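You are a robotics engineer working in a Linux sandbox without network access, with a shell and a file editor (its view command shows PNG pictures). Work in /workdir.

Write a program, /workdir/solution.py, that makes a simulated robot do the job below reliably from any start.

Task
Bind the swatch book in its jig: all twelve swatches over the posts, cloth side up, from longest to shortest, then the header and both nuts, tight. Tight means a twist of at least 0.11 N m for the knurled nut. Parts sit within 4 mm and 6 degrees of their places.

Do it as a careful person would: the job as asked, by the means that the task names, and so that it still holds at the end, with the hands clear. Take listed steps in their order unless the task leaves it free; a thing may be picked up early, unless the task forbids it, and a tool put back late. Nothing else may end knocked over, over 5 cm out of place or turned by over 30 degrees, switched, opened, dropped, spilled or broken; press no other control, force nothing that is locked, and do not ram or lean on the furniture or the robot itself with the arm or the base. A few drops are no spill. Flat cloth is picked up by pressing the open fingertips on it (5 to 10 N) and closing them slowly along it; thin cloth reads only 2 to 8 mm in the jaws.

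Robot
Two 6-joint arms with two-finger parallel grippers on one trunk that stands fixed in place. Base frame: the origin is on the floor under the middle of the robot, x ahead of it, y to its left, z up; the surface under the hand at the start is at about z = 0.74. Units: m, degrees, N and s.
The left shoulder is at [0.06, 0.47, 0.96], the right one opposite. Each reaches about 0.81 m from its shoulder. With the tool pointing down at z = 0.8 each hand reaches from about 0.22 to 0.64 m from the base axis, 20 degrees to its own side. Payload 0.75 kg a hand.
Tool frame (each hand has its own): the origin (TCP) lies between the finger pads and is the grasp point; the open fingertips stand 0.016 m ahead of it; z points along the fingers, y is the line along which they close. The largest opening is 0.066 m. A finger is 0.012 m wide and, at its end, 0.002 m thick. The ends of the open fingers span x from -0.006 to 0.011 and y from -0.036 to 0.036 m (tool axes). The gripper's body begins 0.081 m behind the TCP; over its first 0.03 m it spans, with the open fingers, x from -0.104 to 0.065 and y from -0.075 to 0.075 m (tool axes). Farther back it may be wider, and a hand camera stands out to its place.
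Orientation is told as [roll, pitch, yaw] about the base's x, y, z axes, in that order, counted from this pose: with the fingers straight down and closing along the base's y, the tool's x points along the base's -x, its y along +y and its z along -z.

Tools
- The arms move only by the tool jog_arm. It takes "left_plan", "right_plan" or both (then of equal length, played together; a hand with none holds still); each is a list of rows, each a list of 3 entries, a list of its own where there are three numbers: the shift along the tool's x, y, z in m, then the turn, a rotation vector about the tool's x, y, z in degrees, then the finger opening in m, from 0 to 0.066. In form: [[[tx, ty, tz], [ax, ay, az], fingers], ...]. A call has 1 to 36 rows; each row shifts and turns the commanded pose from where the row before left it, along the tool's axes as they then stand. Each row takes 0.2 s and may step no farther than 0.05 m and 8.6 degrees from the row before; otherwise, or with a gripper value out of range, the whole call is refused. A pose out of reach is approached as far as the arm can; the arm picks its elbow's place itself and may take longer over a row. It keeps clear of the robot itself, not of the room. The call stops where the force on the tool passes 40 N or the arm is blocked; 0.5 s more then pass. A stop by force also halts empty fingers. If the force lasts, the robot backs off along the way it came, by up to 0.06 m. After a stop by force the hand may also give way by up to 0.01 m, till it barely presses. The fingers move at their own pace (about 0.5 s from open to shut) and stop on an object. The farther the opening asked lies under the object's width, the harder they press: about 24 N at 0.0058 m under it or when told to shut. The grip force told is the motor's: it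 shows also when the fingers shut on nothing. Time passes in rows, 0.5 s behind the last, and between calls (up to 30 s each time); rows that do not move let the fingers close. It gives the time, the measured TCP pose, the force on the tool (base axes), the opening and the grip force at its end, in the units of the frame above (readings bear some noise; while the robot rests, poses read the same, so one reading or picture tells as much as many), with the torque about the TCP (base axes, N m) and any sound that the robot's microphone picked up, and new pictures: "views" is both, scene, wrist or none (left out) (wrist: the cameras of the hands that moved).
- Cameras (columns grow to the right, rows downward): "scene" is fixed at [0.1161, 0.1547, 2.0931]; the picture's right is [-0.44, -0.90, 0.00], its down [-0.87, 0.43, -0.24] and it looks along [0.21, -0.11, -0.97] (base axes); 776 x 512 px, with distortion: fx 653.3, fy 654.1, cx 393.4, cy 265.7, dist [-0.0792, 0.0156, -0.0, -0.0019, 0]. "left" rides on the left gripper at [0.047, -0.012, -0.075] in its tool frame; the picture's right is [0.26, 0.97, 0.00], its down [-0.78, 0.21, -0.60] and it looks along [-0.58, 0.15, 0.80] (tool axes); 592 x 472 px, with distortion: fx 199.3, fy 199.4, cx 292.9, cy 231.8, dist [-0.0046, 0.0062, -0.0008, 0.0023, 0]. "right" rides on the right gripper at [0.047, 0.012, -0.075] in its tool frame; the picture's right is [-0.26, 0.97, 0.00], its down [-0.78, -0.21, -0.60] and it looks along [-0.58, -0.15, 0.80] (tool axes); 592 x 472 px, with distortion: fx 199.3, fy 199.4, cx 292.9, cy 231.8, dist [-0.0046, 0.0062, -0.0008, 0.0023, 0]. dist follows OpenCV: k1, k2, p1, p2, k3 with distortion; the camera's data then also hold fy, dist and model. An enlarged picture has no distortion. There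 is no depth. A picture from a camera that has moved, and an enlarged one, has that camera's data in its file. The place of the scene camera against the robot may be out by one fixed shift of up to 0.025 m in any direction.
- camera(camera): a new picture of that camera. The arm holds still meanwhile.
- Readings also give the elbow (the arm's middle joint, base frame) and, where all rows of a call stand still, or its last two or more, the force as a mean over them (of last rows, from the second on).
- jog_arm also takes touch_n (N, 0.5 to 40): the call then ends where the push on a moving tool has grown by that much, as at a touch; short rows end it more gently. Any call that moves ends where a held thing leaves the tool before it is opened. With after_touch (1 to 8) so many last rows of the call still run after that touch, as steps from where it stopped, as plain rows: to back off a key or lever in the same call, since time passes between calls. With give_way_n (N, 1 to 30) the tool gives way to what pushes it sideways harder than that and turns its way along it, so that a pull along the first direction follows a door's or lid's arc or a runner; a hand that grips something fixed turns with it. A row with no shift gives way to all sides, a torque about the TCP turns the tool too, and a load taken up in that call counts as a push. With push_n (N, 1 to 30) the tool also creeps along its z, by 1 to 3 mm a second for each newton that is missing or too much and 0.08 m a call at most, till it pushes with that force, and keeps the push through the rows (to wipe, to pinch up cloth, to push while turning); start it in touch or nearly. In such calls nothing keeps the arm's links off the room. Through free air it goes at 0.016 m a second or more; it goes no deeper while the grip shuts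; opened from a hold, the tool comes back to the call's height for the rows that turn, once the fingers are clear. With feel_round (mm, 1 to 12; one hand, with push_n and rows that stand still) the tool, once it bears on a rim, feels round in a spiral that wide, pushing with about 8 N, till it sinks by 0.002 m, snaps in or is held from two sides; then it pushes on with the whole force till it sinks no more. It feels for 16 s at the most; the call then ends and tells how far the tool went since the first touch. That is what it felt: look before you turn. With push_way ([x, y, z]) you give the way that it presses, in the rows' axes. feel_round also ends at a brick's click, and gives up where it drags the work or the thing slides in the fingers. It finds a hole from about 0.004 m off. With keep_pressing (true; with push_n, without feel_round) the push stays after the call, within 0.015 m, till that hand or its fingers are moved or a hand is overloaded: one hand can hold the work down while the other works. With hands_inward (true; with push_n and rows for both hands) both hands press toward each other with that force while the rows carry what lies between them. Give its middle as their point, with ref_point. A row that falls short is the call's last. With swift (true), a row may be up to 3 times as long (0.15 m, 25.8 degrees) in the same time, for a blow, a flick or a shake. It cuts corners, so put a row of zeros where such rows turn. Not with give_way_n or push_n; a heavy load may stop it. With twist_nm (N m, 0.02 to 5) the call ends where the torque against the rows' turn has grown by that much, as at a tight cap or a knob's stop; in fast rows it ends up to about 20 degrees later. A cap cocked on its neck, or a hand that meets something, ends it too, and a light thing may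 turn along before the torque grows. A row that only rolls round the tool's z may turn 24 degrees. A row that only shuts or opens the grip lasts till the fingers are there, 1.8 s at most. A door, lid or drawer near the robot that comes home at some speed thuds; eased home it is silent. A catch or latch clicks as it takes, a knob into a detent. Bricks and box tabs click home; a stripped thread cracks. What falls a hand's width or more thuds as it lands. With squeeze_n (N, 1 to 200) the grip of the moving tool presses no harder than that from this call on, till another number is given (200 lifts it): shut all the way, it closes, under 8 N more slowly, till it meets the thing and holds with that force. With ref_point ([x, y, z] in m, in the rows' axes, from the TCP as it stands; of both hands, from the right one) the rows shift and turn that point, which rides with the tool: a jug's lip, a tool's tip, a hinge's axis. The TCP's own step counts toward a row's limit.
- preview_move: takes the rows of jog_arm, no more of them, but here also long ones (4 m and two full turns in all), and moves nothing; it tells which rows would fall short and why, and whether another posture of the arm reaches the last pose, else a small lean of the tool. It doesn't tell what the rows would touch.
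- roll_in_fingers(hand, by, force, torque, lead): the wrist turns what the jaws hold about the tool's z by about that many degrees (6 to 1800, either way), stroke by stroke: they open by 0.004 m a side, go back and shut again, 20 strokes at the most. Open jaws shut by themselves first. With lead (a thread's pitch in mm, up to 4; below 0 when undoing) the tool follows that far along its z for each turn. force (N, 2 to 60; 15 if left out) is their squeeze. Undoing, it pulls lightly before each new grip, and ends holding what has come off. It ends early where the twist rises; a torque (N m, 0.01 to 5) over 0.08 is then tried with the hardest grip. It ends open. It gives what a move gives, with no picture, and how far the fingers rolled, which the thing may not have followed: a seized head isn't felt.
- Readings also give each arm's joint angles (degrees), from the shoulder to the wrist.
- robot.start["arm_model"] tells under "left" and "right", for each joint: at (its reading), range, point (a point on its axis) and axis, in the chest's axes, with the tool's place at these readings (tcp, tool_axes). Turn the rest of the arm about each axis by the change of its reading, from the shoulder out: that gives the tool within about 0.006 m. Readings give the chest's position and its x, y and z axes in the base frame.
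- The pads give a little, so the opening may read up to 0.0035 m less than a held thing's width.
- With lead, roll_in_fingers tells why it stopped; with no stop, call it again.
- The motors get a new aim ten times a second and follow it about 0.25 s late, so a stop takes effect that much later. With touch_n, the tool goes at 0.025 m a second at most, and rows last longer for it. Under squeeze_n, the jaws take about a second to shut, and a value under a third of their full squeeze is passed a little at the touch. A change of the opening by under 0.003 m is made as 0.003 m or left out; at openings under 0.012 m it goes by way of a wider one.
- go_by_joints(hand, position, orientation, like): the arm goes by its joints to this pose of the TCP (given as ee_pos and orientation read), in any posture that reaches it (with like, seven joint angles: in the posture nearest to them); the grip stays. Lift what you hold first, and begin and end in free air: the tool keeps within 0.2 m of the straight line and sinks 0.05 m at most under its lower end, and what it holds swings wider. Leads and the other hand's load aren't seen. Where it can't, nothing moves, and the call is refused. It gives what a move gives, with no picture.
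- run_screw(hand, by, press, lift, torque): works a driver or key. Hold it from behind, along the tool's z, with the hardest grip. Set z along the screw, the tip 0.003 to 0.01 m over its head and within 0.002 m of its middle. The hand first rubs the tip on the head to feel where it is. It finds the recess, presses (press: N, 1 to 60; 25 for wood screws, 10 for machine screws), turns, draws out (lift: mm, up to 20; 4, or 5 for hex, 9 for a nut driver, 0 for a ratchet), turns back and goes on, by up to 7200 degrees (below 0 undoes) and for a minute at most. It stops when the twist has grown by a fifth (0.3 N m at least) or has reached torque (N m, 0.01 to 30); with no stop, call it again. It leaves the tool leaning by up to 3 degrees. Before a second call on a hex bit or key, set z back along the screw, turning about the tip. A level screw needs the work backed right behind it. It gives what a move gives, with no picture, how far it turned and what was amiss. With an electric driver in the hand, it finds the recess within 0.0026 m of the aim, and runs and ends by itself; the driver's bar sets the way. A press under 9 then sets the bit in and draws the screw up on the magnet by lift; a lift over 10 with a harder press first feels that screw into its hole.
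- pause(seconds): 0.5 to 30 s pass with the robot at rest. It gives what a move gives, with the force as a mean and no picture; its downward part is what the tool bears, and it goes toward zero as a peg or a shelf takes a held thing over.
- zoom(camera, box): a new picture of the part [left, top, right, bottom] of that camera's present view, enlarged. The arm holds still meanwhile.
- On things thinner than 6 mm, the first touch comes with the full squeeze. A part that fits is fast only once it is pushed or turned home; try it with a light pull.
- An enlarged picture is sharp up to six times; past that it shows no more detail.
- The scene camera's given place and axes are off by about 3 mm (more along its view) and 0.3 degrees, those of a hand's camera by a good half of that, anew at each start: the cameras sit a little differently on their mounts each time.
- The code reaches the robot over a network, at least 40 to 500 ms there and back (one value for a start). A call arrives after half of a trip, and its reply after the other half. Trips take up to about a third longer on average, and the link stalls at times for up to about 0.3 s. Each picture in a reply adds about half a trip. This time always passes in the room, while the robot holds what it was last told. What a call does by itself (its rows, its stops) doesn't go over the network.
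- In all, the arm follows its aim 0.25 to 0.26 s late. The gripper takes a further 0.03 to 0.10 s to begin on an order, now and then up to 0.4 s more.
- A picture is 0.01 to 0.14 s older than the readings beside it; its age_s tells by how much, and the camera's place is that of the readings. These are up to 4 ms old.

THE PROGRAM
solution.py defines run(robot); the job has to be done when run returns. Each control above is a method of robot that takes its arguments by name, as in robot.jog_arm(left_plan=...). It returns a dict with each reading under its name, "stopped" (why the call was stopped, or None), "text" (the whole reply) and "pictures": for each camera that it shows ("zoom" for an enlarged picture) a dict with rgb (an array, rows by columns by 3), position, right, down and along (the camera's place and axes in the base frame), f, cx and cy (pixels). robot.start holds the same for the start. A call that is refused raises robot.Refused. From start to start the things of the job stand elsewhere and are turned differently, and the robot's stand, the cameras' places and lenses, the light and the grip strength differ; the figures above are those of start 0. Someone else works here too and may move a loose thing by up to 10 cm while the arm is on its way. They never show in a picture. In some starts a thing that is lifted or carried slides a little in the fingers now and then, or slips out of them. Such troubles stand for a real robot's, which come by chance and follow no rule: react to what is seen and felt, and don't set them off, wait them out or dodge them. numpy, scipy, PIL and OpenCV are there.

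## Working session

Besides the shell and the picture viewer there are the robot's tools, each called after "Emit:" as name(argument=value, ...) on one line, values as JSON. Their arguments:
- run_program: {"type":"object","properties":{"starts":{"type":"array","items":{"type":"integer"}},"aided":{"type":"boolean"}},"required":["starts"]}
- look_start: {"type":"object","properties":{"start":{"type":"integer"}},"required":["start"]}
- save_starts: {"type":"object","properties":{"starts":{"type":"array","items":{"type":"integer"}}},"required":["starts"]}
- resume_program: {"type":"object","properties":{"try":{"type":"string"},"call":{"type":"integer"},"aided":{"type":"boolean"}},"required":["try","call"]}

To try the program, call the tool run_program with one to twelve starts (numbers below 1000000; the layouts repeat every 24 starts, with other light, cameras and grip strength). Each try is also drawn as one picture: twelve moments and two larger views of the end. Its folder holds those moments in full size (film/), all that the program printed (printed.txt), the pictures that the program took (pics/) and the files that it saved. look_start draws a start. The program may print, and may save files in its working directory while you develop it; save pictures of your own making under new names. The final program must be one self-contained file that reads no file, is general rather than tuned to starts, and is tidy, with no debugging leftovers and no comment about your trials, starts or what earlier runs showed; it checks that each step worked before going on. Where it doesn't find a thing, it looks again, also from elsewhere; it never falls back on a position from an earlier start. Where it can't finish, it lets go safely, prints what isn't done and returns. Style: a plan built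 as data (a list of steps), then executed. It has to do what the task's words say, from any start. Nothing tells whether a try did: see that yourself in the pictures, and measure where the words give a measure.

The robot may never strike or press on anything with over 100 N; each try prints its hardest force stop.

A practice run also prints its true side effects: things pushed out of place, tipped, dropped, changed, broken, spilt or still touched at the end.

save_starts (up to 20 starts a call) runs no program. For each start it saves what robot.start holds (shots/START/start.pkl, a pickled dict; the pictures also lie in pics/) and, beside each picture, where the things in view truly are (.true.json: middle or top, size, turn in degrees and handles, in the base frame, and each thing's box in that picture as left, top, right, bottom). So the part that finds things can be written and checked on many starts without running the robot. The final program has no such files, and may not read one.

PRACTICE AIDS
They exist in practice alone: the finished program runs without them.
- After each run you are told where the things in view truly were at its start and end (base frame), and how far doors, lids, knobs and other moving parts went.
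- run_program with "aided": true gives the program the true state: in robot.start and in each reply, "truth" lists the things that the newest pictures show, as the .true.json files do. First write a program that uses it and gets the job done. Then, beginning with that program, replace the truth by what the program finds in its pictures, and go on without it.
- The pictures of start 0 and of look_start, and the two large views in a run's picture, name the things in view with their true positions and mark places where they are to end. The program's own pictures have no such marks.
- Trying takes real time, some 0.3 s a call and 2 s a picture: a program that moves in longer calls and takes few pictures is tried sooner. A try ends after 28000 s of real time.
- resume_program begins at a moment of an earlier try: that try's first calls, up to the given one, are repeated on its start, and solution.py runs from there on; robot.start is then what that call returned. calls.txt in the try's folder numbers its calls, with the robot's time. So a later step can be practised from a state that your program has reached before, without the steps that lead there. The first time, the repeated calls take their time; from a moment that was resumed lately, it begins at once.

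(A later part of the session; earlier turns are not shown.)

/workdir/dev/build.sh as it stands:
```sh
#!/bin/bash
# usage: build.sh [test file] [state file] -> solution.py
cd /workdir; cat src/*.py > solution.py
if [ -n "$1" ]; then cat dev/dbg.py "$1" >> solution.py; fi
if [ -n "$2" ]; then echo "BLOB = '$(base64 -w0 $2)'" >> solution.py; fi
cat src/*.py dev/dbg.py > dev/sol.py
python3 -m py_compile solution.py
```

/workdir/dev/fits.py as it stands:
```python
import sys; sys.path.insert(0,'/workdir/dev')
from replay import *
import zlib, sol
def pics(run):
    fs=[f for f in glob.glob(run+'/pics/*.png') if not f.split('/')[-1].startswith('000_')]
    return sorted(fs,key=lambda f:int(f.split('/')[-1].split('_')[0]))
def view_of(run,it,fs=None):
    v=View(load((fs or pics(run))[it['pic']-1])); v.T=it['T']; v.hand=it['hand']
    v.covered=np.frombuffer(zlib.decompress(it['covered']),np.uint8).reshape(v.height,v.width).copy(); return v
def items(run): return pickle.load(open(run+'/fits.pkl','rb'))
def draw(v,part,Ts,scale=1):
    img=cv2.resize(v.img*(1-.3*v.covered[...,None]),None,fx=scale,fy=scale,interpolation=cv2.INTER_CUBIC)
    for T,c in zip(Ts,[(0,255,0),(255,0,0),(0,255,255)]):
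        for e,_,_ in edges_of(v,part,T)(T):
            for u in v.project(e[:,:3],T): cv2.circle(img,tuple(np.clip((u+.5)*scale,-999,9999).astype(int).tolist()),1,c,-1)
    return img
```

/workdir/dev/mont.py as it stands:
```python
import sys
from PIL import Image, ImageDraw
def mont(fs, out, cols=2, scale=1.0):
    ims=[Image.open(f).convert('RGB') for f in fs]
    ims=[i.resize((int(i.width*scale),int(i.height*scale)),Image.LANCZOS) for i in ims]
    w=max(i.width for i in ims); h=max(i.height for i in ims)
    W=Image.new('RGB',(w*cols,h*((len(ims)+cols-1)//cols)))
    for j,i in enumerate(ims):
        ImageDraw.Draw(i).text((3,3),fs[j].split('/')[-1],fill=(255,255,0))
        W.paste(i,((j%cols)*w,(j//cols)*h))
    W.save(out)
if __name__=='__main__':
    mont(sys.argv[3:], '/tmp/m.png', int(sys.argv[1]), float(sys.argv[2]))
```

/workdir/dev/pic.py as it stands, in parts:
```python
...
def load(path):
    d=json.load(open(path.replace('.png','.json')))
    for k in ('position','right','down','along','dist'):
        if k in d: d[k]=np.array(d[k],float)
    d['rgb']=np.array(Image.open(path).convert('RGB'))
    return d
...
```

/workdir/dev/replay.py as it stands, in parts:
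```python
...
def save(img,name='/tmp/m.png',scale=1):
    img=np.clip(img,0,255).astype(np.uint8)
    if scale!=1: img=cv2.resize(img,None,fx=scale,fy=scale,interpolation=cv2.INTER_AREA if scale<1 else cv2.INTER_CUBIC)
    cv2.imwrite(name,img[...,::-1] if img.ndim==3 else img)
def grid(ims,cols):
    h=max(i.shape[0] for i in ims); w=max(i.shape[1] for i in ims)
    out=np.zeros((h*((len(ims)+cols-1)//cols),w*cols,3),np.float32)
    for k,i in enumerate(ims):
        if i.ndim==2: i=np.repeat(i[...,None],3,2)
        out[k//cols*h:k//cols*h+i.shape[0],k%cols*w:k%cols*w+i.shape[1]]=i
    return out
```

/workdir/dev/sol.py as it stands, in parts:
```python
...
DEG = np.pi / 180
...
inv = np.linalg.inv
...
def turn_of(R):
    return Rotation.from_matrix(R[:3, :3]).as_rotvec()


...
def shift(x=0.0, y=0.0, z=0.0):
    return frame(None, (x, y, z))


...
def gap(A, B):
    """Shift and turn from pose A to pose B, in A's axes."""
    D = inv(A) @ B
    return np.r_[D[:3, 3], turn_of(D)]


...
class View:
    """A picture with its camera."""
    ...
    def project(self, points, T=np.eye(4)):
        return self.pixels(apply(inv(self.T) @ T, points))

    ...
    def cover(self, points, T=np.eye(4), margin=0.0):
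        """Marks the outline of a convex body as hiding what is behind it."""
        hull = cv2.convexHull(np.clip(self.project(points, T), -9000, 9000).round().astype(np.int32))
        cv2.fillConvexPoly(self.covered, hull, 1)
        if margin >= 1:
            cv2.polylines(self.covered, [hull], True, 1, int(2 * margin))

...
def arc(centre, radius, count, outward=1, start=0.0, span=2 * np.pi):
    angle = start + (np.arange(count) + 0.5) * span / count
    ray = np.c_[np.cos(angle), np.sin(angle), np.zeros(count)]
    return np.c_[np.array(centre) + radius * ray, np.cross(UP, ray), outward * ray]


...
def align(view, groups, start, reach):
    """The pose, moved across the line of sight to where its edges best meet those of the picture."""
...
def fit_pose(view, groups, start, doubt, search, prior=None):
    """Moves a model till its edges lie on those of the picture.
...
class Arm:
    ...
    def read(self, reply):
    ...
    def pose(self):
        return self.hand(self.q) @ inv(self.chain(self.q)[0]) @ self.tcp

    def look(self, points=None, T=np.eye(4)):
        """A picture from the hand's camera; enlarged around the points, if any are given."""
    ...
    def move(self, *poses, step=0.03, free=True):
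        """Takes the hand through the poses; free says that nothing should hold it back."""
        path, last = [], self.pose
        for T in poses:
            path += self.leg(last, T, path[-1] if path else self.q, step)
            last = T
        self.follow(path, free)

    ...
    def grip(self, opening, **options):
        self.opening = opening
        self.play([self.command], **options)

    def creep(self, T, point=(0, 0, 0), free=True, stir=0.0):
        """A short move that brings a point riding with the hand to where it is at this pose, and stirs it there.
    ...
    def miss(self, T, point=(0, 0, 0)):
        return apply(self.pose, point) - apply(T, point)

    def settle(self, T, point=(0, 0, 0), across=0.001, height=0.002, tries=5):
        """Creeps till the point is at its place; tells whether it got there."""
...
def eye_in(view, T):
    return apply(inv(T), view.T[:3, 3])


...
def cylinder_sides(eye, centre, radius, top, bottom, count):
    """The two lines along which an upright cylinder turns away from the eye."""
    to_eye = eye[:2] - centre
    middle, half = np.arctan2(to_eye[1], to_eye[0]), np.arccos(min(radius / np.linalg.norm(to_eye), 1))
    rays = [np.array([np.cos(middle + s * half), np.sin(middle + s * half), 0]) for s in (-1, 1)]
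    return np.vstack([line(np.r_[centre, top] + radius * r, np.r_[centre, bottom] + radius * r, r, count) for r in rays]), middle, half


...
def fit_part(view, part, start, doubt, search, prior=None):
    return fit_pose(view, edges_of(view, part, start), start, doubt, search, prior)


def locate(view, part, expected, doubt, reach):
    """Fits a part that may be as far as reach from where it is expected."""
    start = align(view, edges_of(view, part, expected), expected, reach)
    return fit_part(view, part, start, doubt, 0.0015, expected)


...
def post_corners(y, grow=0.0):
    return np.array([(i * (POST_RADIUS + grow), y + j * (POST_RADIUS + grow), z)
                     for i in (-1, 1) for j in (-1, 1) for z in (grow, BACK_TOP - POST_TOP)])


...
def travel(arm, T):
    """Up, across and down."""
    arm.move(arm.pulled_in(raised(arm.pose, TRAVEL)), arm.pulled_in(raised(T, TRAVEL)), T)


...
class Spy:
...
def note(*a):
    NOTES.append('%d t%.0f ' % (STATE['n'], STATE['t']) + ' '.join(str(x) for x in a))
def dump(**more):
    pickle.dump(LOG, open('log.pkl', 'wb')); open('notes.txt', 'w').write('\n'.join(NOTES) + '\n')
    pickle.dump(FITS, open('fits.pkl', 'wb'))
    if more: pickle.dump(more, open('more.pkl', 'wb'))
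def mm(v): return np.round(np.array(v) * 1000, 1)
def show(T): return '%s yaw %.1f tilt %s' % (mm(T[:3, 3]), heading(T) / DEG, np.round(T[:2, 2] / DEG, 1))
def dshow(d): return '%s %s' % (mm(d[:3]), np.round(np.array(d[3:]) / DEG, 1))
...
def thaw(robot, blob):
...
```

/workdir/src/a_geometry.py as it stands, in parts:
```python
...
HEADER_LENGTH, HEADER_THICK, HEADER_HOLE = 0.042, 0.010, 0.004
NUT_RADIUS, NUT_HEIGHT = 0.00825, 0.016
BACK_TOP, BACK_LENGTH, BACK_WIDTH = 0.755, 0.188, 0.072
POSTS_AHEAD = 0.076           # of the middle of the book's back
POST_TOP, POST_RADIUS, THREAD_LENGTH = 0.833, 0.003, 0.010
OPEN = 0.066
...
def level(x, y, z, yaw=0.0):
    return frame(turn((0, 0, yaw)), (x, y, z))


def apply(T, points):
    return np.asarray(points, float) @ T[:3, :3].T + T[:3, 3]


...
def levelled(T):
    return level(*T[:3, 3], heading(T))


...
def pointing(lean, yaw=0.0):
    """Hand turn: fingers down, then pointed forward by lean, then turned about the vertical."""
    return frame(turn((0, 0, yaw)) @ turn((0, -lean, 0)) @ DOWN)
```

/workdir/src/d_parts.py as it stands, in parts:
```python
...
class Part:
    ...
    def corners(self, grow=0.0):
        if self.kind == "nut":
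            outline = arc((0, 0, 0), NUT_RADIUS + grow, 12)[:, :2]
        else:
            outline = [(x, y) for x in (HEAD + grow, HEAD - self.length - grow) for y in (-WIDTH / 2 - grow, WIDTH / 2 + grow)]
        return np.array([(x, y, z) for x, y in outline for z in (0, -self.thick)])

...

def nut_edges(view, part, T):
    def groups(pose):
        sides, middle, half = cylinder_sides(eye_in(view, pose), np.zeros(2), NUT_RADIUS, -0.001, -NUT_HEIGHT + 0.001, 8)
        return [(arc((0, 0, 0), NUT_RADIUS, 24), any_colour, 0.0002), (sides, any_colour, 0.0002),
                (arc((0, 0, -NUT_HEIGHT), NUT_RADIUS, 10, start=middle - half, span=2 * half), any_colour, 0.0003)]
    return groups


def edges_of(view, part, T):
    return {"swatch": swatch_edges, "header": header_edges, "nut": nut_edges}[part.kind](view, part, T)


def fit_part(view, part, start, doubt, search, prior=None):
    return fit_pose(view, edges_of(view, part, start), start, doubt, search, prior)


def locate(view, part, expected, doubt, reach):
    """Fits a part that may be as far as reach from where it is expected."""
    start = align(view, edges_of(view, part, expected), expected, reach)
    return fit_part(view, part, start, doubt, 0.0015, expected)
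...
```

View /tmp/m.png

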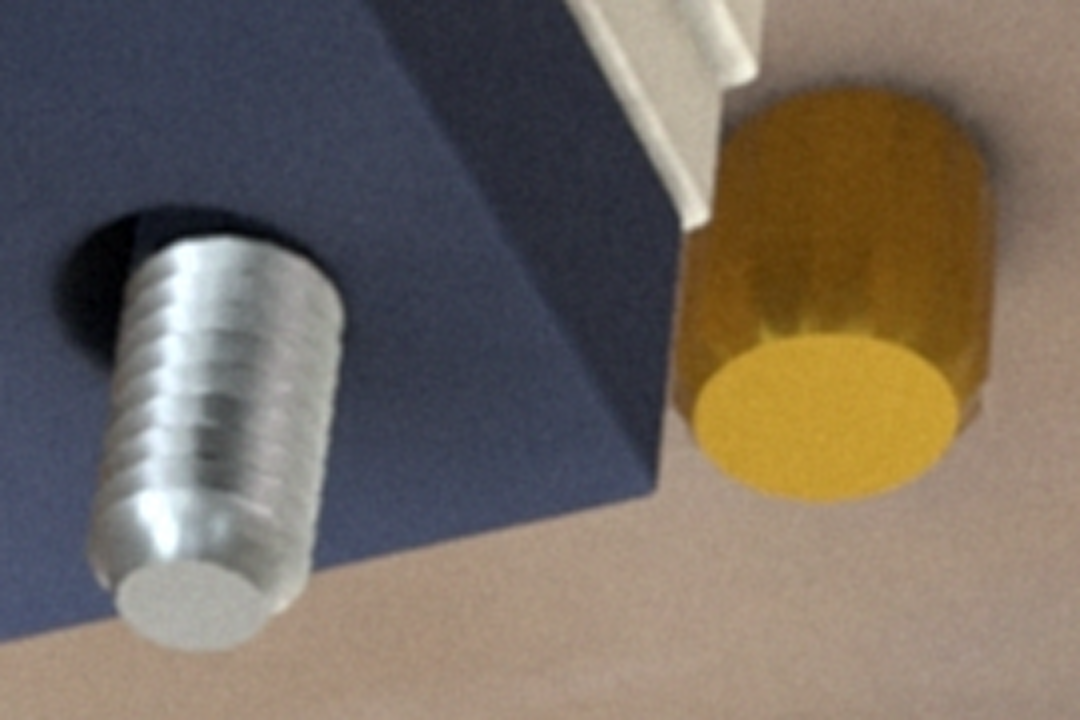

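```bash
cd /workdir; cat > /tmp/f1.py <<'E'
import sys; sys.path.insert(0,'dev')
from fits import *
import sol
M=pickle.load(open('runs/017_start0/more.pkl','rb'))['V']
class R: start=pickle.load(open('shots/0/start.pkl','rb'))
import base64
arms,table=thaw(R,base64.b64encode(open('dev/s0.bin','rb').read()))
print(show(table.posts),show(table.header.T),[show(n.T) for n in table.nuts])
for f,m in (('452',M[-2]),('454',M[-1])):
    v=View(load(f'runs/017_start0/pics/{f}_zoom.png')); v.T=m[1]
    for r in (.0018,.0019,.002,.0021,.0022):
        def groups(pose):
            eye=eye_in(v,pose)
            return [(np.vstack([arc((0,y,0),r,8,start=np.arctan2(y-eye[1],-eye[0])-1.2,span=2.4) for y in(-.02,.02)]),any_colour,.00005),
                    (np.vstack([cylinder_sides(eye,np.array([0,y]),.0029,-.002,-.007,8)[0] for y in(-.02,.02)]),whiteness,.0001),
                    (np.vstack([arc((0,y,0),r,8,start=np.arctan2(eye[1]-y,eye[0])-1.2,span=2.4) for y in(-.02,.02)]),any_colour,.00005)]
        s=align(v,groups,table.posts,.008)
        fit=fit_pose(v,groups,s,[.004,.004,.003,.3*DEG,.3*DEG,.5*DEG],.001,table.posts)
        print(f,r,dshow(gap(table.posts,fit.T)),fit.support)
    h=locate(v,table.header,table.header.T,[.004,.004,.003,.5*DEG,.5*DEG,3*DEG],.008); print('hdr',dshow(gap(fit.T,h.T)),h.support,h.seen)
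    n=min(table.nuts,key=lambda n:n.T[1,3])
    for rt,rs,rb,zb in ((.007,.00825,.00825,.016),(.007,.008,.008,.016),(.007,.00825,.007,.016),(.0068,.00825,.00825,.015),(.0068,.008,.008,.015)):
        def g2(pose):
            sides,mid,half=cylinder_sides(eye_in(v,pose),np.zeros(2),rs,-.003,-.013,8)
            return [(arc((0,0,0),rt,24),any_colour,.00005),(sides,any_colour,.0001),(arc((0,0,-zb),rb,10,start=mid-.7*half,span=1.4*half),any_colour,.0001)]
        s=align(v,g2,n.T,.012); fit2=fit_pose(v,g2,s,[.006,.006,.002,.3*DEG,.3*DEG,1e-4],.001,n.T)
        print('  nut',rt,rs,rb,zb,dshow(gap(n.T,fit2.T)),fit2.support)
img=cv2.resize(v.img,None,fx=4,fy=4,interpolation=cv2.INTER_CUBIC)
for G,T in((groups,fit.T),(g2,fit2.T)):
    for e,_,_ in G(T):
        for u in v.project(e[:,:3],T): cv2.circle(img,tuple(((u+.5)*4).astype(int).tolist()),2,(0,255,0),-1)
save(img[160:880,1160:2240],scale=.7)
E
python3 /tmp/f1.py
```

```text
[517.4  14.3 833. ] yaw -0.3 tilt [-0.  0.] [517.9  15.6 825.7] yaw -0.3 tilt [-0.  0.] ['[623.5 236.  756. ] yaw 0.0 tilt [-0. -0.]', '[607.   16.4 756. ] yaw 0.0 tilt [-0. -0.]']
452 0.0018 [0.4 0.3 0.4] [ 0.2 -0.1  0.3] [1.   0.81 0.75]
452 0.0019 [0.4 0.3 0.4] [ 0.2 -0.1  0.3] [1.   0.81 0.75]
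452 0.002 [0.5 0.3 0.3] [ 0.2 -0.1  0.2] [1.   0.78 0.75]
452 0.0021 [0.5 0.2 0.3] [ 0.1 -0.   0.2] [1.   0.78 0.62]
452 0.0022 [0.6 0.1 0.2] [-0.   0.1  0.1] [1.   0.78 0.62]
hdr [-0.5 -1.  -9.8] [-0.1  0.1 -0.2] [0.75 0.94] [1.   0.55]
  nut 0.007 0.00825 0.00825 0.016 [-0.9  0.7  1.2] [ 0.3 -0.1 -0. ] [1.  1.  0.9]
  nut 0.007 0.008 0.008 0.016 [-2.3  1.3  2.6] [ 0.3 -0.1 -0. ] [1.  1.  0.9]
  nut 0.007 0.00825 0.007 0.016 [-2.1  1.2  2.3] [ 0.3 -0.1 -0. ] [1. 1. 1.]
  nut 0.0068 0.00825 0.00825 0.015 [-3.2  1.7  3.4] [ 0.3 -0.1 -0. ] [1.  1.  0.8]
  nut 0.0068 0.008 0.008 0.015 [-4.8  2.3  4.8] [ 0.3 -0.1  0. ] [1.  1.  0.8]
454 0.0018 [ 0.3  0.3 -1.6] [-0.2 -0.   0.3] [0.38 0.72 0.81]
454 0.0019 [ 0.1  0.2 -1.5] [0.  0.  0.5] [0.31 0.81 0.75]
454 0.002 [-1.4  2.4  0.1] [ 0.   0.2 -0.3] [0.62 0.69 0.56]
454 0.0021 [ 1.4 -0.5 -2. ] [ 0.2 -0.  -0.5] [0.56 0.69 0.56]
454 0.0022 [ 0.2  0.1 -1.4] [0.2 0.1 0.4] [0.44 0.88 0.81]
hdr [-0.2 -1.2 -7.8] [-0.1  0.2 -0.3] [0.79 0.88] [1.  0.5]
  nut 0.007 0.00825 0.00825 0.016 [-1.4  0.6  1.8] [-0.2  0.  -0. ] [1.  1.  0.9]
  nut 0.007 0.008 0.008 0.016 [-2.2  1.   2.5] [ 0.2 -0.1  0. ] [1.   0.62 0.9 ]
  nut 0.007 0.00825 0.007 0.016 [-2.8  1.2  3. ] [-0.1  0.1 -0. ] [1. 1. 1.]
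  nut 0.0068 0.00825 0.00825 0.015 [-3.4  1.4  3.5] [-0.2  0.1 -0. ] [1.  1.  0.7]
  nut 0.0068 0.008 0.008 0.015 [-6.3  2.6  5.9] [-0.1  0.1 -0. ] [1.  1.  0.8]
```

View /tmp/m.png

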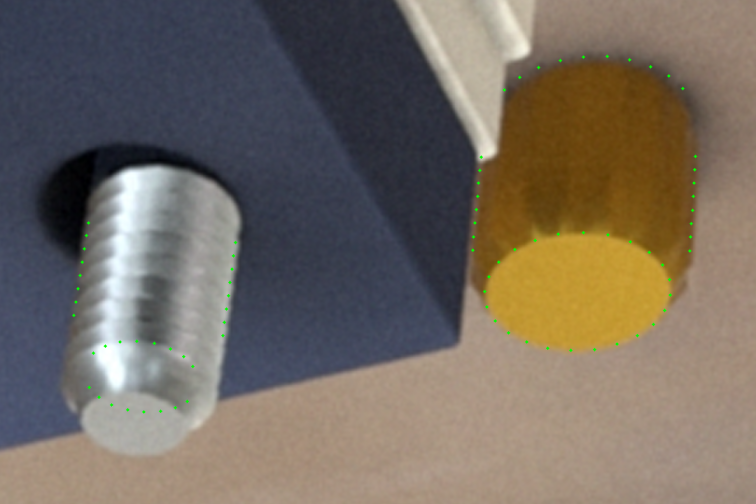

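```bash
cd /workdir; cat > /tmp/f2.py <<'E'
import sys; sys.path.insert(0,'dev')
from fits import *
import sol
M=pickle.load(open('runs/017_start0/more.pkl','rb'))['V']
class R: start=pickle.load(open('shots/0/start.pkl','rb'))
import base64
arms,table=thaw(R,base64.b64encode(open('dev/s0.bin','rb').read()))
ims=[]
for f,m in (('452',M[-2]),('454',M[-1])):
    v=View(load(f'runs/017_start0/pics/{f}_zoom.png')); v.T=m[1]
    H=table.header.T
    h=locate(v,table.header,H,[.004,.004,.003,.5*DEG,.5*DEG,3*DEG],.008); print('hdr',dshow(gap(H,h.T)),h.support,h.seen)
    for y in(-.02,.02): v.cover(np.maximum(post_corners(y,.0005),(-1,-1,-.009)),h.T@shift(z=.009))
    h2=fit_part(v,table.header,h.T,[.004,.004,.003,.5*DEG,.5*DEG,3*DEG],.002,H); print('hdr',dshow(gap(H,h2.T)),h2.support,h2.seen, mm(np.sqrt(np.diag(inv(h2.weight)))))
    ims.append(draw(v,table.header,[h.T,h2.T],2)[:600])
save(grid(ims,1),scale=.8)
E
python3 /tmp/f2.py; grep -i -E "header|nut" runs/016_start0/*.txt | head
```

```text
hdr [-0.3 -2.1 -2.3] [-0.1  0.2 -0. ] [0.75 0.94] [1.   0.55]
hdr [-0.3 -2.2 -2.4] [-0.1  0.1 -0.1] [1. 1.] [0.29 0.45] [0.4 0.3 0.4 6.  5.2 5.6]
hdr [-0.4 -2.3 -1.9] [0.1 0.3 0.1] [0.79 0.88] [1.  0.5]
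hdr [-0.4 -2.4 -1.9] [0.  0.2 0.1] [1. 1.] [0.25 0.39] [0.4 0.3 0.3 4.3 5.7 4.6]
runs/016_start0/notes.txt:371 t585 == PART the header right lean 40 -9.0 
runs/016_start0/notes.txt:374 t596   refit the header [-0.3  0.2  0.2] [ 0.  -0.2 -0.1] [1. 1.] [1.   0.97]
runs/016_start0/notes.txt:376 t598   refit the header [-0.2  0.1 -0.4] [-0.  -0.2 -0.1] [1. 1.] [1.   0.98]
runs/016_start0/notes.txt:387 t615   DEPTH the header right 0 8.0 8.8 [ 0.1 -0.8]
runs/016_start0/notes.txt:389 t616   DEPTH the header right 0 17.0 19.0 [ 0.2 -0.7]
runs/016_start0/notes.txt:391 t618   DEPTH the header right 0 17.0 18.2 [-0.5 -1.4]
runs/016_start0/notes.txt:394 t621   refit the header [-0.7 -1.6 -1.3] [ 0.  -0.3  0.1] [1. 1.] [0.79 0.86]
```

View /tmp/m.png

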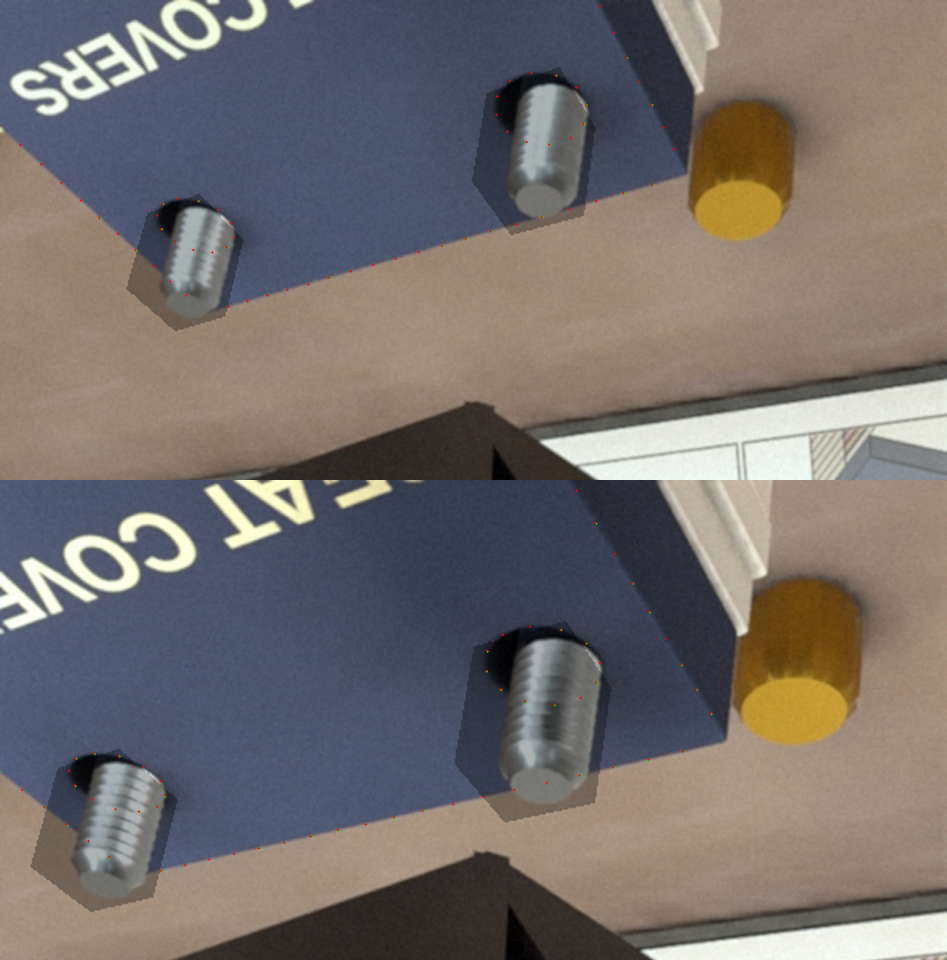

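```bash
cd /workdir; python3 - <<'E'
import re
p='src/a_geometry.py'; s=open(p).read()
s=s.replace("NUT_RADIUS, NUT_HEIGHT = 0.00825, 0.016","NUT_RADIUS, NUT_CROWN, NUT_HEIGHT = 0.00825, 0.0071, 0.016")
s=s.replace("POST_TOP, POST_RADIUS, THREAD_LENGTH = 0.833, 0.003, 0.010","POST_TOP, POST_RADIUS, POST_CROWN, THREAD_LENGTH = 0.833, 0.003, 0.002, 0.010")
open(p,'w').write(s)
p='src/d_parts.py'; s=open(p).read()
old=s[s.index("def nut_edges"):s.index("def edges_of")]
new='''def nut_edges(view, part, T):
    def groups(pose):
        eye = eye_in(view, pose)
        sides, middle, half = cylinder_sides(eye, np.zeros(2), NUT_RADIUS, -0.002, -NUT_HEIGHT + 0.001, 10)
        crown = NUT_RADIUS if eye[2] > 0.5 else NUT_CROWN
        return [(arc((0, 0, 0), crown, 24), any_colour, 0.0001), (sides, any_colour, 0.0002),
                (arc((0, 0, -NUT_HEIGHT), NUT_RADIUS, 12, start=middle - 0.8 * half, span=1.6 * half), any_colour, 0.0002)]
    return groups


def tip_edges(view):
    def groups(pose):
        sides, middle, _ = cylinder_sides(eye_in(view, pose), np.zeros(2), POST_RADIUS - 0.0001, -0.0015, -0.008, 10)
        return [(arc((0, 0, 0), POST_CROWN, 10, start=middle + np.pi - 1.3, span=2.6), any_colour, 0.00005), (sides, any_colour, 0.0001),
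                (arc((0, 0, 0), POST_CROWN, 8, start=middle - 1.3, span=2.6), any_colour, 0.0001)]
    return groups


'''
s=s.replace(old,new); open(p,'w').write(s)
E
cat > dev/t_nut2.py <<'E'
def true_of(robot, name, near=None):
    L=[t for t in (robot.truth or []) if t['name'].startswith(name)]
    if near is not None: L=sorted(L,key=lambda t:np.hypot(t['centre'][0]-near[0]-.011,t['centre'][1]-near[1]-.005))
    return {k:v for k,v in L[0].items() if k not in('name','box','size')} if L else None
def ft(arm):
    r=arm.reply; t=np.array(r[arm.name+'_ft_torque'])
    return 'F',r[arm.name+'_force'],'T',t,'roll %.3f'%(t@arm.tcp[:3,2]),'w',mm(arm.width)
def nut_grasp(lean, az): return shift(z=-0.008) @ pointing(lean, az) @ shift(z=0.0015)
def rec(arm, tag, pts, T=np.eye(4)):
    v=arm.look(pts,T); V.append((tag,STATE['pics'],v.T,v.hand,arm.width)); return v
def fit_nut(arm, v, nut, T):
    f=locate(v,nut,T,[.003,.003,.003,5*DEG,5*DEG,1e-4],.006); note('  nutfit',dshow(gap(T,f.T)),f.seen.round(2),f.support.round(2),show(f.T)); return f.T
def run(robot):
    robot = Spy(robot)
    arms, table = thaw(robot, BLOB)
    try:
        arm = arms[0]; nut = max(table.nuts, key=lambda n: n.T[1, 3]); arm.opening = 0.03
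        nut.T = level(.6295,.182,.756); lean=30*DEG
        az = np.arctan2(*(nut.T[:2, 3] - arm.points[1][:2])[::-1]); G=nut_grasp(lean,az)
        travel(arm, shift(z=0.028) @ nut.T @ G)
        for rise in (.012,0):
            v=rec(arm,'table',nut.corners(.012),nut.T); f=locate(v,nut,nut.T,[.006,.006,.002,.5*DEG,.5*DEG,1e-4],.012)
            note('refit',dshow(gap(nut.T,f.T)),f.seen,f.support); nut.T=level(*f.T[:3,3])
            arm.move(shift(z=rise)@nut.T@G,step=.008)
        arm.settle(nut.T@G,across=.002,tries=2)
        arm.grip(0.0); note('grip',*ft(arm),arm.reply['left_finger_force'])
        load=inv(arm.pose)@nut.T; load[1,3]=0
        arm.move(shift(z=.03)@arm.pose,step=.01)
        v=rec(arm,'held',nut.corners(.012),arm.pose@load); load=inv(v.hand)@fit_nut(arm,v,nut,v.hand@load); note(true_of(robot,'knurled',arm.pose[:2,3]))
        tip = table.posts @ shift(y=0.02)
        az0 = np.arctan2(*(tip[:2, 3] - arm.points[1][:2])[::-1]); a1=az0+45*DEG
        def hand(z,a): return level(*tip[:2,3],tip[2,3]+NUT_HEIGHT+z,a-az)@inv(load)
        travel(arm, hand(.016,a1)); arm.move(hand(.008,a1),step=.005)
        pts=np.vstack([apply(table.header.T,table.header.corners(.003))[::2],apply(arm.pose@load,nut.corners(.003))])
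        v=rec(arm,'hover',pts); N=fit_nut(arm,v,nut,v.hand@load); load=inv(v.hand)@N; v.cover(nut.corners(.0005),N)
        h=locate(v,table.header,table.header.T,[.004,.004,.003,.5*DEG,.5*DEG,3*DEG],.008); note('hdr',dshow(gap(table.header.T,h.T)),h.seen,h.support)
        t0=levelled(h.T)@shift(0,.02,.0098); g=tip_edges(v); f=fit_pose(v,g,align(v,g,t0,.002),[.001,.001,.0004,1e-4,1e-4,1e-4],.0006,t0)
        note('tip',dshow(gap(t0,f.T)),f.seen,f.support,show(f.T)); tip=f.T
        foot=apply(load,(0,0,-NUT_HEIGHT))
        arm.settle(hand(.003,a1),foot,across=.0007,tries=4)
        def snap(tag):
            v=rec(arm,tag,nut.corners(.012)+(0,0,-.005),arm.pose@load); N=fit_nut(arm,v,nut,v.hand@load)
            note(tag,'foot-tip',mm(apply(N,(0,0,-NUT_HEIGHT))-tip[:3,3]),'hand',mm(apply(arm.pose,foot)-tip[:3,3]),*ft(arm)); note('    ',true_of(robot,'knurled',arm.pose[:2,3]))
        snap('above')
        for z in (-.002,-.006,-.012):
            arm.creep(hand(z,a1),foot,free=False); snap('low%d'%(z*1000))
        arm.move(*[hand(-.008,a1-k*7.5*DEG) for k in range(1,13)],free=False); snap('turned')
        arm.grip(.028); snap('open')
        note(arm.reply['text'])
    except Exception:
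        traceback.print_exc(limit=-3)
    finally:
        dump(V=V)
V = []
E
dev/build.sh dev/t_nut2.py dev/s0.bin
```

```text
(no output)
```

Emit:
resume_program(try="016_start0", call=395, aided=true)

```text
start 0: the program ran to its end; ended at 659 s after 23 calls; force stops 0; side effects: none; picture: runs/022_start0/film.png
truly, at the start (base frame, m): black swatch middle [0.356, -0.136, 0.756], turned -88.0 degrees; brown swatch middle [0.369, 0.341, 0.756], turned -85.0 degrees; red swatch middle [0.359, -0.224, 0.756], turned -88.0 degrees; orange swatch middle [0.376, 0.253, 0.756], turned -85.0 degrees; yellow swatch middle [0.361, -0.312, 0.756], turned -88.0 degrees; green swatch middle [0.384, 0.166, 0.756], turned -85.0 degrees; teal swatch middle [0.534, -0.218, 0.756], turned -88.0 degrees; blue swatch middle [0.551, 0.269, 0.756], turned -85.0 degrees; purple swatch middle [0.531, -0.131, 0.756], turned -88.0 degrees; pink swatch middle [0.536, -0.306, 0.756], turned -88.0 degrees; beige swatch middle [0.543, 0.357, 0.756], turned -85.0 degrees; white swatch middle [0.558, 0.181, 0.756], turned -85.0 degrees; book header middle [0.63, -0.1, 0.745], turned -56.0 degrees; knurled nut middle [0.633, 0.242, 0.748], turned -74.0 degrees; knurled nut middle [0.617, 0.023, 0.748], turned 77.0 degrees; ribbed board middle [0.446, -0.221, 0.747], turned -88.0 degrees
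truly, at the end (base frame, m): black swatch middle [0.455, 0.02, 0.757], turned -90.0 degrees; brown swatch middle [0.46, 0.02, 0.762], turned -90.0 degrees; red swatch middle [0.464, 0.02, 0.767], turned -90.0 degrees; orange swatch middle [0.469, 0.02, 0.772], turned -90.0 degrees; yellow swatch middle [0.474, 0.019, 0.777], turned -90.0 degrees; green swatch middle [0.48, 0.02, 0.782], turned -90.0 degrees; teal swatch middle [0.485, 0.02, 0.787], turned -91.0 degrees; blue swatch middle [0.491, 0.02, 0.792], turned -90.0 degrees; purple swatch middle [0.494, 0.019, 0.796], turned -90.0 degrees; pink swatch middle [0.499, 0.02, 0.801], turned -90.0 degrees; beige swatch middle [0.505, 0.02, 0.806], turned -90.0 degrees; white swatch middle [0.51, 0.019, 0.811], turned -90.0 degrees; book header middle [0.519, 0.019, 0.819], turned -90.0 degrees; knurled nut middle [0.633, 0.242, 0.748], turned -74.0 degrees; swatch book back middle [0.453, 0.019, 0.791], turned -90.0 degrees; ribbed board middle [0.464, 0.261, 0.747], turned -85.0 degrees
```

```bash
cd /workdir; python3 - <<'E'
p='dev/t_nut2.py'; s=open(p).read()
s=s.replace("nut.T = level(.6295,.182,.756); lean=30*DEG","lean=30*DEG")
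s=s.replace("""        for rise in (.012,0):""","""        arm.look(); c=true_of(robot,'knurled',nut.T[:2,3])['centre']; nut.T=level(c[0]-.0105,c[1]-.006,.756); arm.move(shift(z=0.028) @ nut.T @ G)
        for rise in (.012,0):""")
open(p,'w').write(s)
E
dev/build.sh dev/t_nut2.py dev/s0.bin
```

```text
(no output)
```

Emit:
resume_program(try="016_start0", call=395, aided=true)

```text
start 0: the program ran to its end; ended at 663 s after 28 calls; force stops 0; side effects: none; picture: runs/023_start0/film.png
truly, at the start (base frame, m): black swatch middle [0.356, -0.136, 0.756], turned -88.0 degrees; brown swatch middle [0.369, 0.341, 0.756], turned -85.0 degrees; red swatch middle [0.359, -0.224, 0.756], turned -88.0 degrees; orange swatch middle [0.376, 0.253, 0.756], turned -85.0 degrees; yellow swatch middle [0.361, -0.312, 0.756], turned -88.0 degrees; green swatch middle [0.384, 0.166, 0.756], turned -85.0 degrees; teal swatch middle [0.534, -0.218, 0.756], turned -88.0 degrees; blue swatch middle [0.551, 0.269, 0.756], turned -85.0 degrees; purple swatch middle [0.531, -0.131, 0.756], turned -88.0 degrees; pink swatch middle [0.536, -0.306, 0.756], turned -88.0 degrees; beige swatch middle [0.543, 0.357, 0.756], turned -85.0 degrees; white swatch middle [0.558, 0.181, 0.756], turned -85.0 degrees; book header middle [0.63, -0.1, 0.745], turned -56.0 degrees; knurled nut middle [0.633, 0.242, 0.748], turned -74.0 degrees; knurled nut middle [0.617, 0.023, 0.748], turned 77.0 degrees; ribbed board middle [0.446, -0.221, 0.747], turned -88.0 degrees
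truly, at the end (base frame, m): black swatch middle [0.453, 0.022, 0.757], turned -90.0 degrees; brown swatch middle [0.459, 0.021, 0.762], turned -90.0 degrees; red swatch middle [0.463, 0.022, 0.767], turned -90.0 degrees; orange swatch middle [0.468, 0.022, 0.772], turned -90.0 degrees; yellow swatch middle [0.473, 0.021, 0.777], turned -90.0 degrees; green swatch middle [0.478, 0.022, 0.782], turned -90.0 degrees; teal swatch middle [0.483, 0.021, 0.787], turned -90.0 degrees; blue swatch middle [0.489, 0.022, 0.792], turned -90.0 degrees; purple swatch middle [0.493, 0.021, 0.796], turned -90.0 degrees; pink swatch middle [0.498, 0.022, 0.801], turned -90.0 degrees; beige swatch middle [0.503, 0.021, 0.806], turned -89.0 degrees; white swatch middle [0.508, 0.02, 0.811], turned -89.0 degrees; book header middle [0.518, 0.021, 0.819], turned -90.0 degrees; knurled nut middle [0.528, 0.041, 0.838], turned -125.0 degrees; knurled nut middle [0.617, 0.023, 0.748], turned 77.0 degrees; swatch book back middle [0.452, 0.021, 0.791], turned -90.0 degrees
```

```bash
cd /workdir; r=$(ls -d runs/* | tail -1); cat $r/notes.txt | cut -c1-260; ls $r/pics/*.png | tr '\n' ' '
```

```text
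4 t634 refit [ 1.5 -0.3  0.3] [0.1 0.2 0. ] [1. 1. 1.] [1.     1.     0.9167]
6 t636 refit [ 0.6 -0.3 -0.2] [ 0.1 -0.  -0. ] [1. 1. 1.] [1.     1.     0.5833]
7 t638    settle 0 [0.9 0.9 1. ] 0.1
8 t639 grip F [-8.3, 3.9, 2.2] T [ 0.04  0.   -0.01] roll 0.027 w 15.6 24.3
10 t640   nutfit [ 1.3 -0.  -0.5] [-0.2 -1.  -0. ] [0.79 0.05 1.  ] [0.95 1.   1.  ] [632.4 181.8 786.3] yaw 0.0 tilt [-1.   0.1]
10 t640 {'centre': [0.64, 0.189, 0.779], 'yaw': -59.0, 'tilt': 0, 'foot_top_z': [0.771, 0.787]}
13 t646   nutfit [ 0.3 -0.2 -1.6] [ 1.1  0.5 -0. ] [0.79 0.15 1.  ] [0.89 1.   1.  ] [518.1  32.5 856.4] yaw 23.7 tilt [ 0.7 -0.4]
13 t646 hdr [-1.2 -1.9 -1.7] [ 0.1 -0.3  0.1] [1.     0.9394] [0.7917 0.9677]
13 t646 tip [0.3 0.6 0.2] [ 0.  0. -0.] [0.    1.    0.875] [0. 1. 1.] [516.9  34.3 834. ] yaw -0.2 tilt [ 0. -0.]
13 t646    settle 0 [ 1.4 -1.6  3.3] 0.1
14 t647    settle 1 [ 0.7 -0.6  1.5] 0.1
15 t648    settle 2 [1.  0.2 1.8] 0.1
16 t649    settle 3 [1.2 0.4 2. ] 0.1
17 t650    settle 4 [1.4 0.5 2.1] 0.0
18 t650   nutfit [-0.2  0.2  0.2] [-0.7 -0.1 -0. ] [0.79 0.15 1.  ] [1. 1. 1.] [518.3  34.8 855.5] yaw 24.0 tilt [ 0.3 -0.3]
18 t650 above foot-tip [1.3 0.6 5.5] hand [1.4 0.5 5.1] F [3.9, -4.4, 0.3] T [0.02 0.04 0.02] roll -0.007 w 15.6
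18 t650      {'centre': [0.526, 0.04, 0.848], 'yaw': -35.0, 'tilt': 1, 'foot_top_z': [0.84, 0.857]}
20 t652   nutfit [-0.3  0.2  0.2] [-0.6 -0.1  0. ] [0.79 0.15 1.  ] [0.95 1.   1.  ] [517.6  34.2 848.9] yaw 24.1 tilt [ 0.3 -0. ]
20 t652 low-2 foot-tip [ 0.6 -0.2 -1.1] hand [ 1.1 -0.2 -1.1] F [1.1, -2.3, 2.9] T [0.14 0.2  0.1 ] roll -0.016 w 15.6
20 t652      {'centre': [0.526, 0.039, 0.842], 'yaw': -34.0, 'tilt': 1, 'foot_top_z': [0.834, 0.85]}
22 t653   nutfit [-0.3  0.2  0.3] [-0.7 -0.1 -0. ] [0.79 0.15 1.  ] [0.89 1.   0.92] [518.4  33.7 848. ] yaw 24.0 tilt [-0.1  0.1]
22 t653 low-6 foot-tip [ 1.5 -0.7 -2. ] hand [ 1.9 -0.5 -2.6] F [3.0, -4.8, 7.3] T [0.18 0.24 0.12] roll -0.012 w 15.6
22 t653      {'centre': [0.527, 0.039, 0.841], 'yaw': -35.0, 'tilt': 1, 'foot_top_z': [0.833, 0.849]}
24 t655   nutfit [-0.4  0.2  0.3] [-0.9 -0.1  0. ] [0.79 0.2  1.  ] [1.   0.75 1.  ] [519.5  32.7 847.9] yaw 23.9 tilt [-0.6  0.6]
24 t655 low-12 foot-tip [ 2.7 -1.8 -2. ] hand [ 3.2 -1.5 -2.8] F [0.8, -2.4, 9.2] T [0.22 0.18 0.12] roll 0.008 w 15.6
24 t655      {'centre': [0.528, 0.038, 0.841], 'yaw': -35.0, 'tilt': 1, 'foot_top_z': [0.833, 0.849]}
26 t661   nutfit [-0.4  0.2  0.3] [-0.4 -0.5 -0. ] [0.79 0.15 1.  ] [0.84 1.   0.92] [517.8  32.3 845.4] yaw -66.3 tilt [-0.3  0.5]
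26 t661 turned foot-tip [ 0.9 -2.2 -4.6] hand [ 0.5 -1.6 -4.8] F [-7.5, 4.4, 1.9] T [ 0.09 -0.15  0.02] roll 0.059 w 15.6
26 t661      {'centre': [0.528, 0.041, 0.838], 'yaw': -125.0, 'tilt': 0, 'foot_top_z': [0.83, 0.846]}
28 t663   nutfit [-0.6 -0.9  1. ] [-1.3 -0.5 -0. ] [1. 1. 1.] [0.92 0.65 0.83] [517.5  33.2 845.6] yaw -66.2 tilt [0.5 0.9]
28 t663 open foot-tip [ 0.4 -1.4 -4.3] hand [ 1.5 -0.8 -5.2] F [0.8, -0.5, 2.1] T [ 0.16  0.09 -0.11] roll 0.051 w 27.6
28 t663      {'centre': [0.528, 0.041, 0.838], 'yaw': -125.0, 'tilt': 0, 'foot_top_z': [0.83, 0.846]}
28 t663 time: 662.8
left_ee_pos: [0.5274, 0.0431, 0.8526]
left_orientation: [1.3, -30.3, -91.3]
left_force: [0.8, -0.5, 2.1]
left_mean force: [0.48, -0.71, 2.47]
left_ft_torque: [0.16, 0.09, -0.11]
left_gripper_width: 0.0276
left_finger_force: 0.1
left_joint angles: [35.0, 53.1, 0.0, 49.9, 27.7, 61.0, -66.2]
left_elbow: [0.2861, 0.3121, 1.0931]
right_ee_pos: [0.0387, -0.2057, 0.9386]
right_orientation: [-3.5, -0.9, 93.2]
right_force: [-0.1, 1.8, -0.7]
right_mean force: [-0.09, 1.5, -0.59]
right_ft_torque: [0.03, -0.01, 0.02]
right_gripper_width: 0.0659
right_finger_force: 0.0
right_joint angles: [97.3, -12.9, 0.0, 128.1, -3.9, 64.2, 5.7]
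right_elbow: [0.0611, -0.479, 1.266]
left joints allow a turn about the tool's z of: [110.0, -240.0]
chest position: [0.0, -0.0, 0.9602]
chest axes: [[1.0, 0.0, 0.0], [0.0, 1.0, 0.0], [0.0, 0.0, 1.0]]
runs/023_start0/pics/443_left.png runs/023_start0/pics/445_zoom.png runs/023_start0/pics/447_zoom.png runs/023_start0/pics/451_zoom.png runs/023_start0/pics/454_zoom.png runs/023_start0/pics/459_zoom.png runs/023_start0/pics/461_zoom.png runs/023_start0/pics/463_zoom.png runs/023_start0/pics/466_zoom.png runs/023_start0/pics/468_zoom.png runs/023_start0/pics/470_zoom.png 
```

```bash
cd /workdir; python3 dev/mont.py 3 0.75 runs/023_start0/pics/{447,451,454,463,468,470}_zoom.png
```

```text
(no output)
```

View /tmp/m.png

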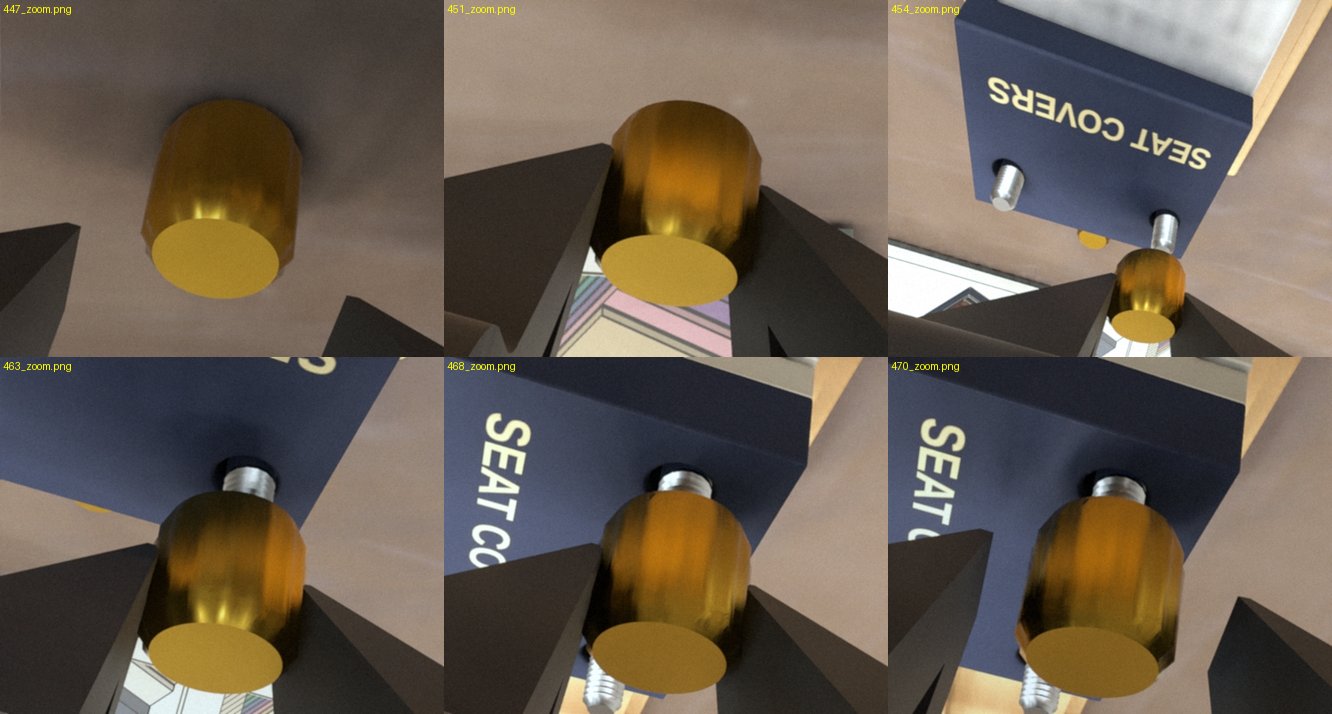

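```bash
cd /workdir; python3 - <<'E'
p='dev/t_nut2.py'; s=open(p).read()
s=s.replace("""        note(arm.reply['text'])
""","""        G=inv(level(0,0,0,az))@G
        N=level(*apply(N_last[0],(0,0,0))); extra=0
        for k in range(34):
            H=lambda a,dz=0: shift(*N[:3,3])@level(0,0,dz,a)@G
            arm.move(*[H(a1-(12-j)*7.5*DEG) for j in range(1,13)])
            if k%4==0 or k>20:
                v=rec(arm,'back',nut.corners(.012),N); N=level(*fit_nut(arm,v,nut,N)[:3,3]); note('    ',true_of(robot,'knurled',arm.pose[:2,3]))
            arm.settle(H(a1),across=.0015,tries=2)
            arm.grip(0.0); note(k,'grip',*ft(arm))
            out=[]
            for seg in ([range(1,13)] if k<18 else [range(i,i+3) for i in (1,4,7,10)]):
                arm.move(*[H(a1-j*7.5*DEG,-.0005) for j in seg],free=False); note(k,'turn',mm(arm.miss(H(a1-seg[-1]*7.5*DEG))),'lag %.1f'%(turn_of(arm.pose@inv(H(a1-seg[-1]*7.5*DEG)))[2]/DEG),*ft(arm))
                out.append(ft(arm)[4])
            arm.grip(.028); N=shift(z=-.00025)@N
            note('STROKE',k,out,ft(arm)[4],true_of(robot,'knurled',arm.pose[:2,3]))
        snap('end')
""")
s=s.replace("""            note(tag,'foot-tip'""","""            N_last[:]=[N]; note(tag,'foot-tip'""").replace("V = []","V = []; N_last=[]")
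s=s.replace("for z in (-.002,-.006,-.012):","for z in (-.002,-.006):")
open(p,'w').write(s)
E
dev/build.sh dev/t_nut2.py dev/s0.bin
```

```text
(no output)
```

Emit:
resume_program(try="016_start0", call=395, aided=true)

```text
start 0: the program ran to its end; ended at 1183 s after 235 calls; force stops 0; side effects: none; picture: runs/024_start0/film.png
truly, at the start (base frame, m): black swatch middle [0.356, -0.136, 0.756], turned -88.0 degrees; brown swatch middle [0.369, 0.341, 0.756], turned -85.0 degrees; red swatch middle [0.359, -0.224, 0.756], turned -88.0 degrees; orange swatch middle [0.376, 0.253, 0.756], turned -85.0 degrees; yellow swatch middle [0.361, -0.312, 0.756], turned -88.0 degrees; green swatch middle [0.384, 0.166, 0.756], turned -85.0 degrees; teal swatch middle [0.534, -0.218, 0.756], turned -88.0 degrees; blue swatch middle [0.551, 0.269, 0.756], turned -85.0 degrees; purple swatch middle [0.531, -0.131, 0.756], turned -88.0 degrees; pink swatch middle [0.536, -0.306, 0.756], turned -88.0 degrees; beige swatch middle [0.543, 0.357, 0.756], turned -85.0 degrees; white swatch middle [0.558, 0.181, 0.756], turned -85.0 degrees; book header middle [0.63, -0.1, 0.745], turned -56.0 degrees; knurled nut middle [0.633, 0.242, 0.748], turned -74.0 degrees; knurled nut middle [0.617, 0.023, 0.748], turned 77.0 degrees; ribbed board middle [0.446, -0.221, 0.747], turned -88.0 degrees
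truly, at the end (base frame, m): black swatch middle [0.454, 0.021, 0.757], turned -91.0 degrees; brown swatch middle [0.46, 0.02, 0.762], turned -90.0 degrees; red swatch middle [0.464, 0.021, 0.767], turned -91.0 degrees; orange swatch middle [0.469, 0.021, 0.772], turned -91.0 degrees; yellow swatch middle [0.474, 0.02, 0.777], turned -91.0 degrees; green swatch middle [0.479, 0.021, 0.782], turned -91.0 degrees; teal swatch middle [0.484, 0.02, 0.787], turned -91.0 degrees; blue swatch middle [0.489, 0.021, 0.792], turned -91.0 degrees; purple swatch middle [0.494, 0.02, 0.797], turned -92.0 degrees; pink swatch middle [0.499, 0.021, 0.802], turned -92.0 degrees; beige swatch middle [0.504, 0.021, 0.807], turned -92.0 degrees; white swatch middle [0.509, 0.02, 0.812], turned -92.0 degrees; book header middle [0.519, 0.02, 0.819], turned -92.0 degrees; knurled nut middle [0.528, 0.039, 0.832], turned -65.0 degrees; knurled nut middle [0.617, 0.023, 0.748], turned 77.0 degrees; swatch book back middle [0.452, 0.02, 0.791], turned -90.0 degrees
Traceback (most recent call last):
  File "solution.py", line 483, in move
    self.follow(path, free)
    ~~~~~~~~~~~^^^^^^^^^^^^
  File "solution.py", line 499, in follow
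    self.play([self.chain(q)[0] for q in aims])
    ~~~~~~~~~^^^^^^^^^^^^^^^^^^^^^^^^^^^^^^^^^^
  File "solution.py", line 531, in play
    raise Trouble("the arm was stopped: %s" % (self.reply["stopped"] or "out of reach"))
<run_path>.Trouble: the arm was stopped: stopped in row 3 (left hand): the held thing left the tool; the commanded pose is now the measured one
```

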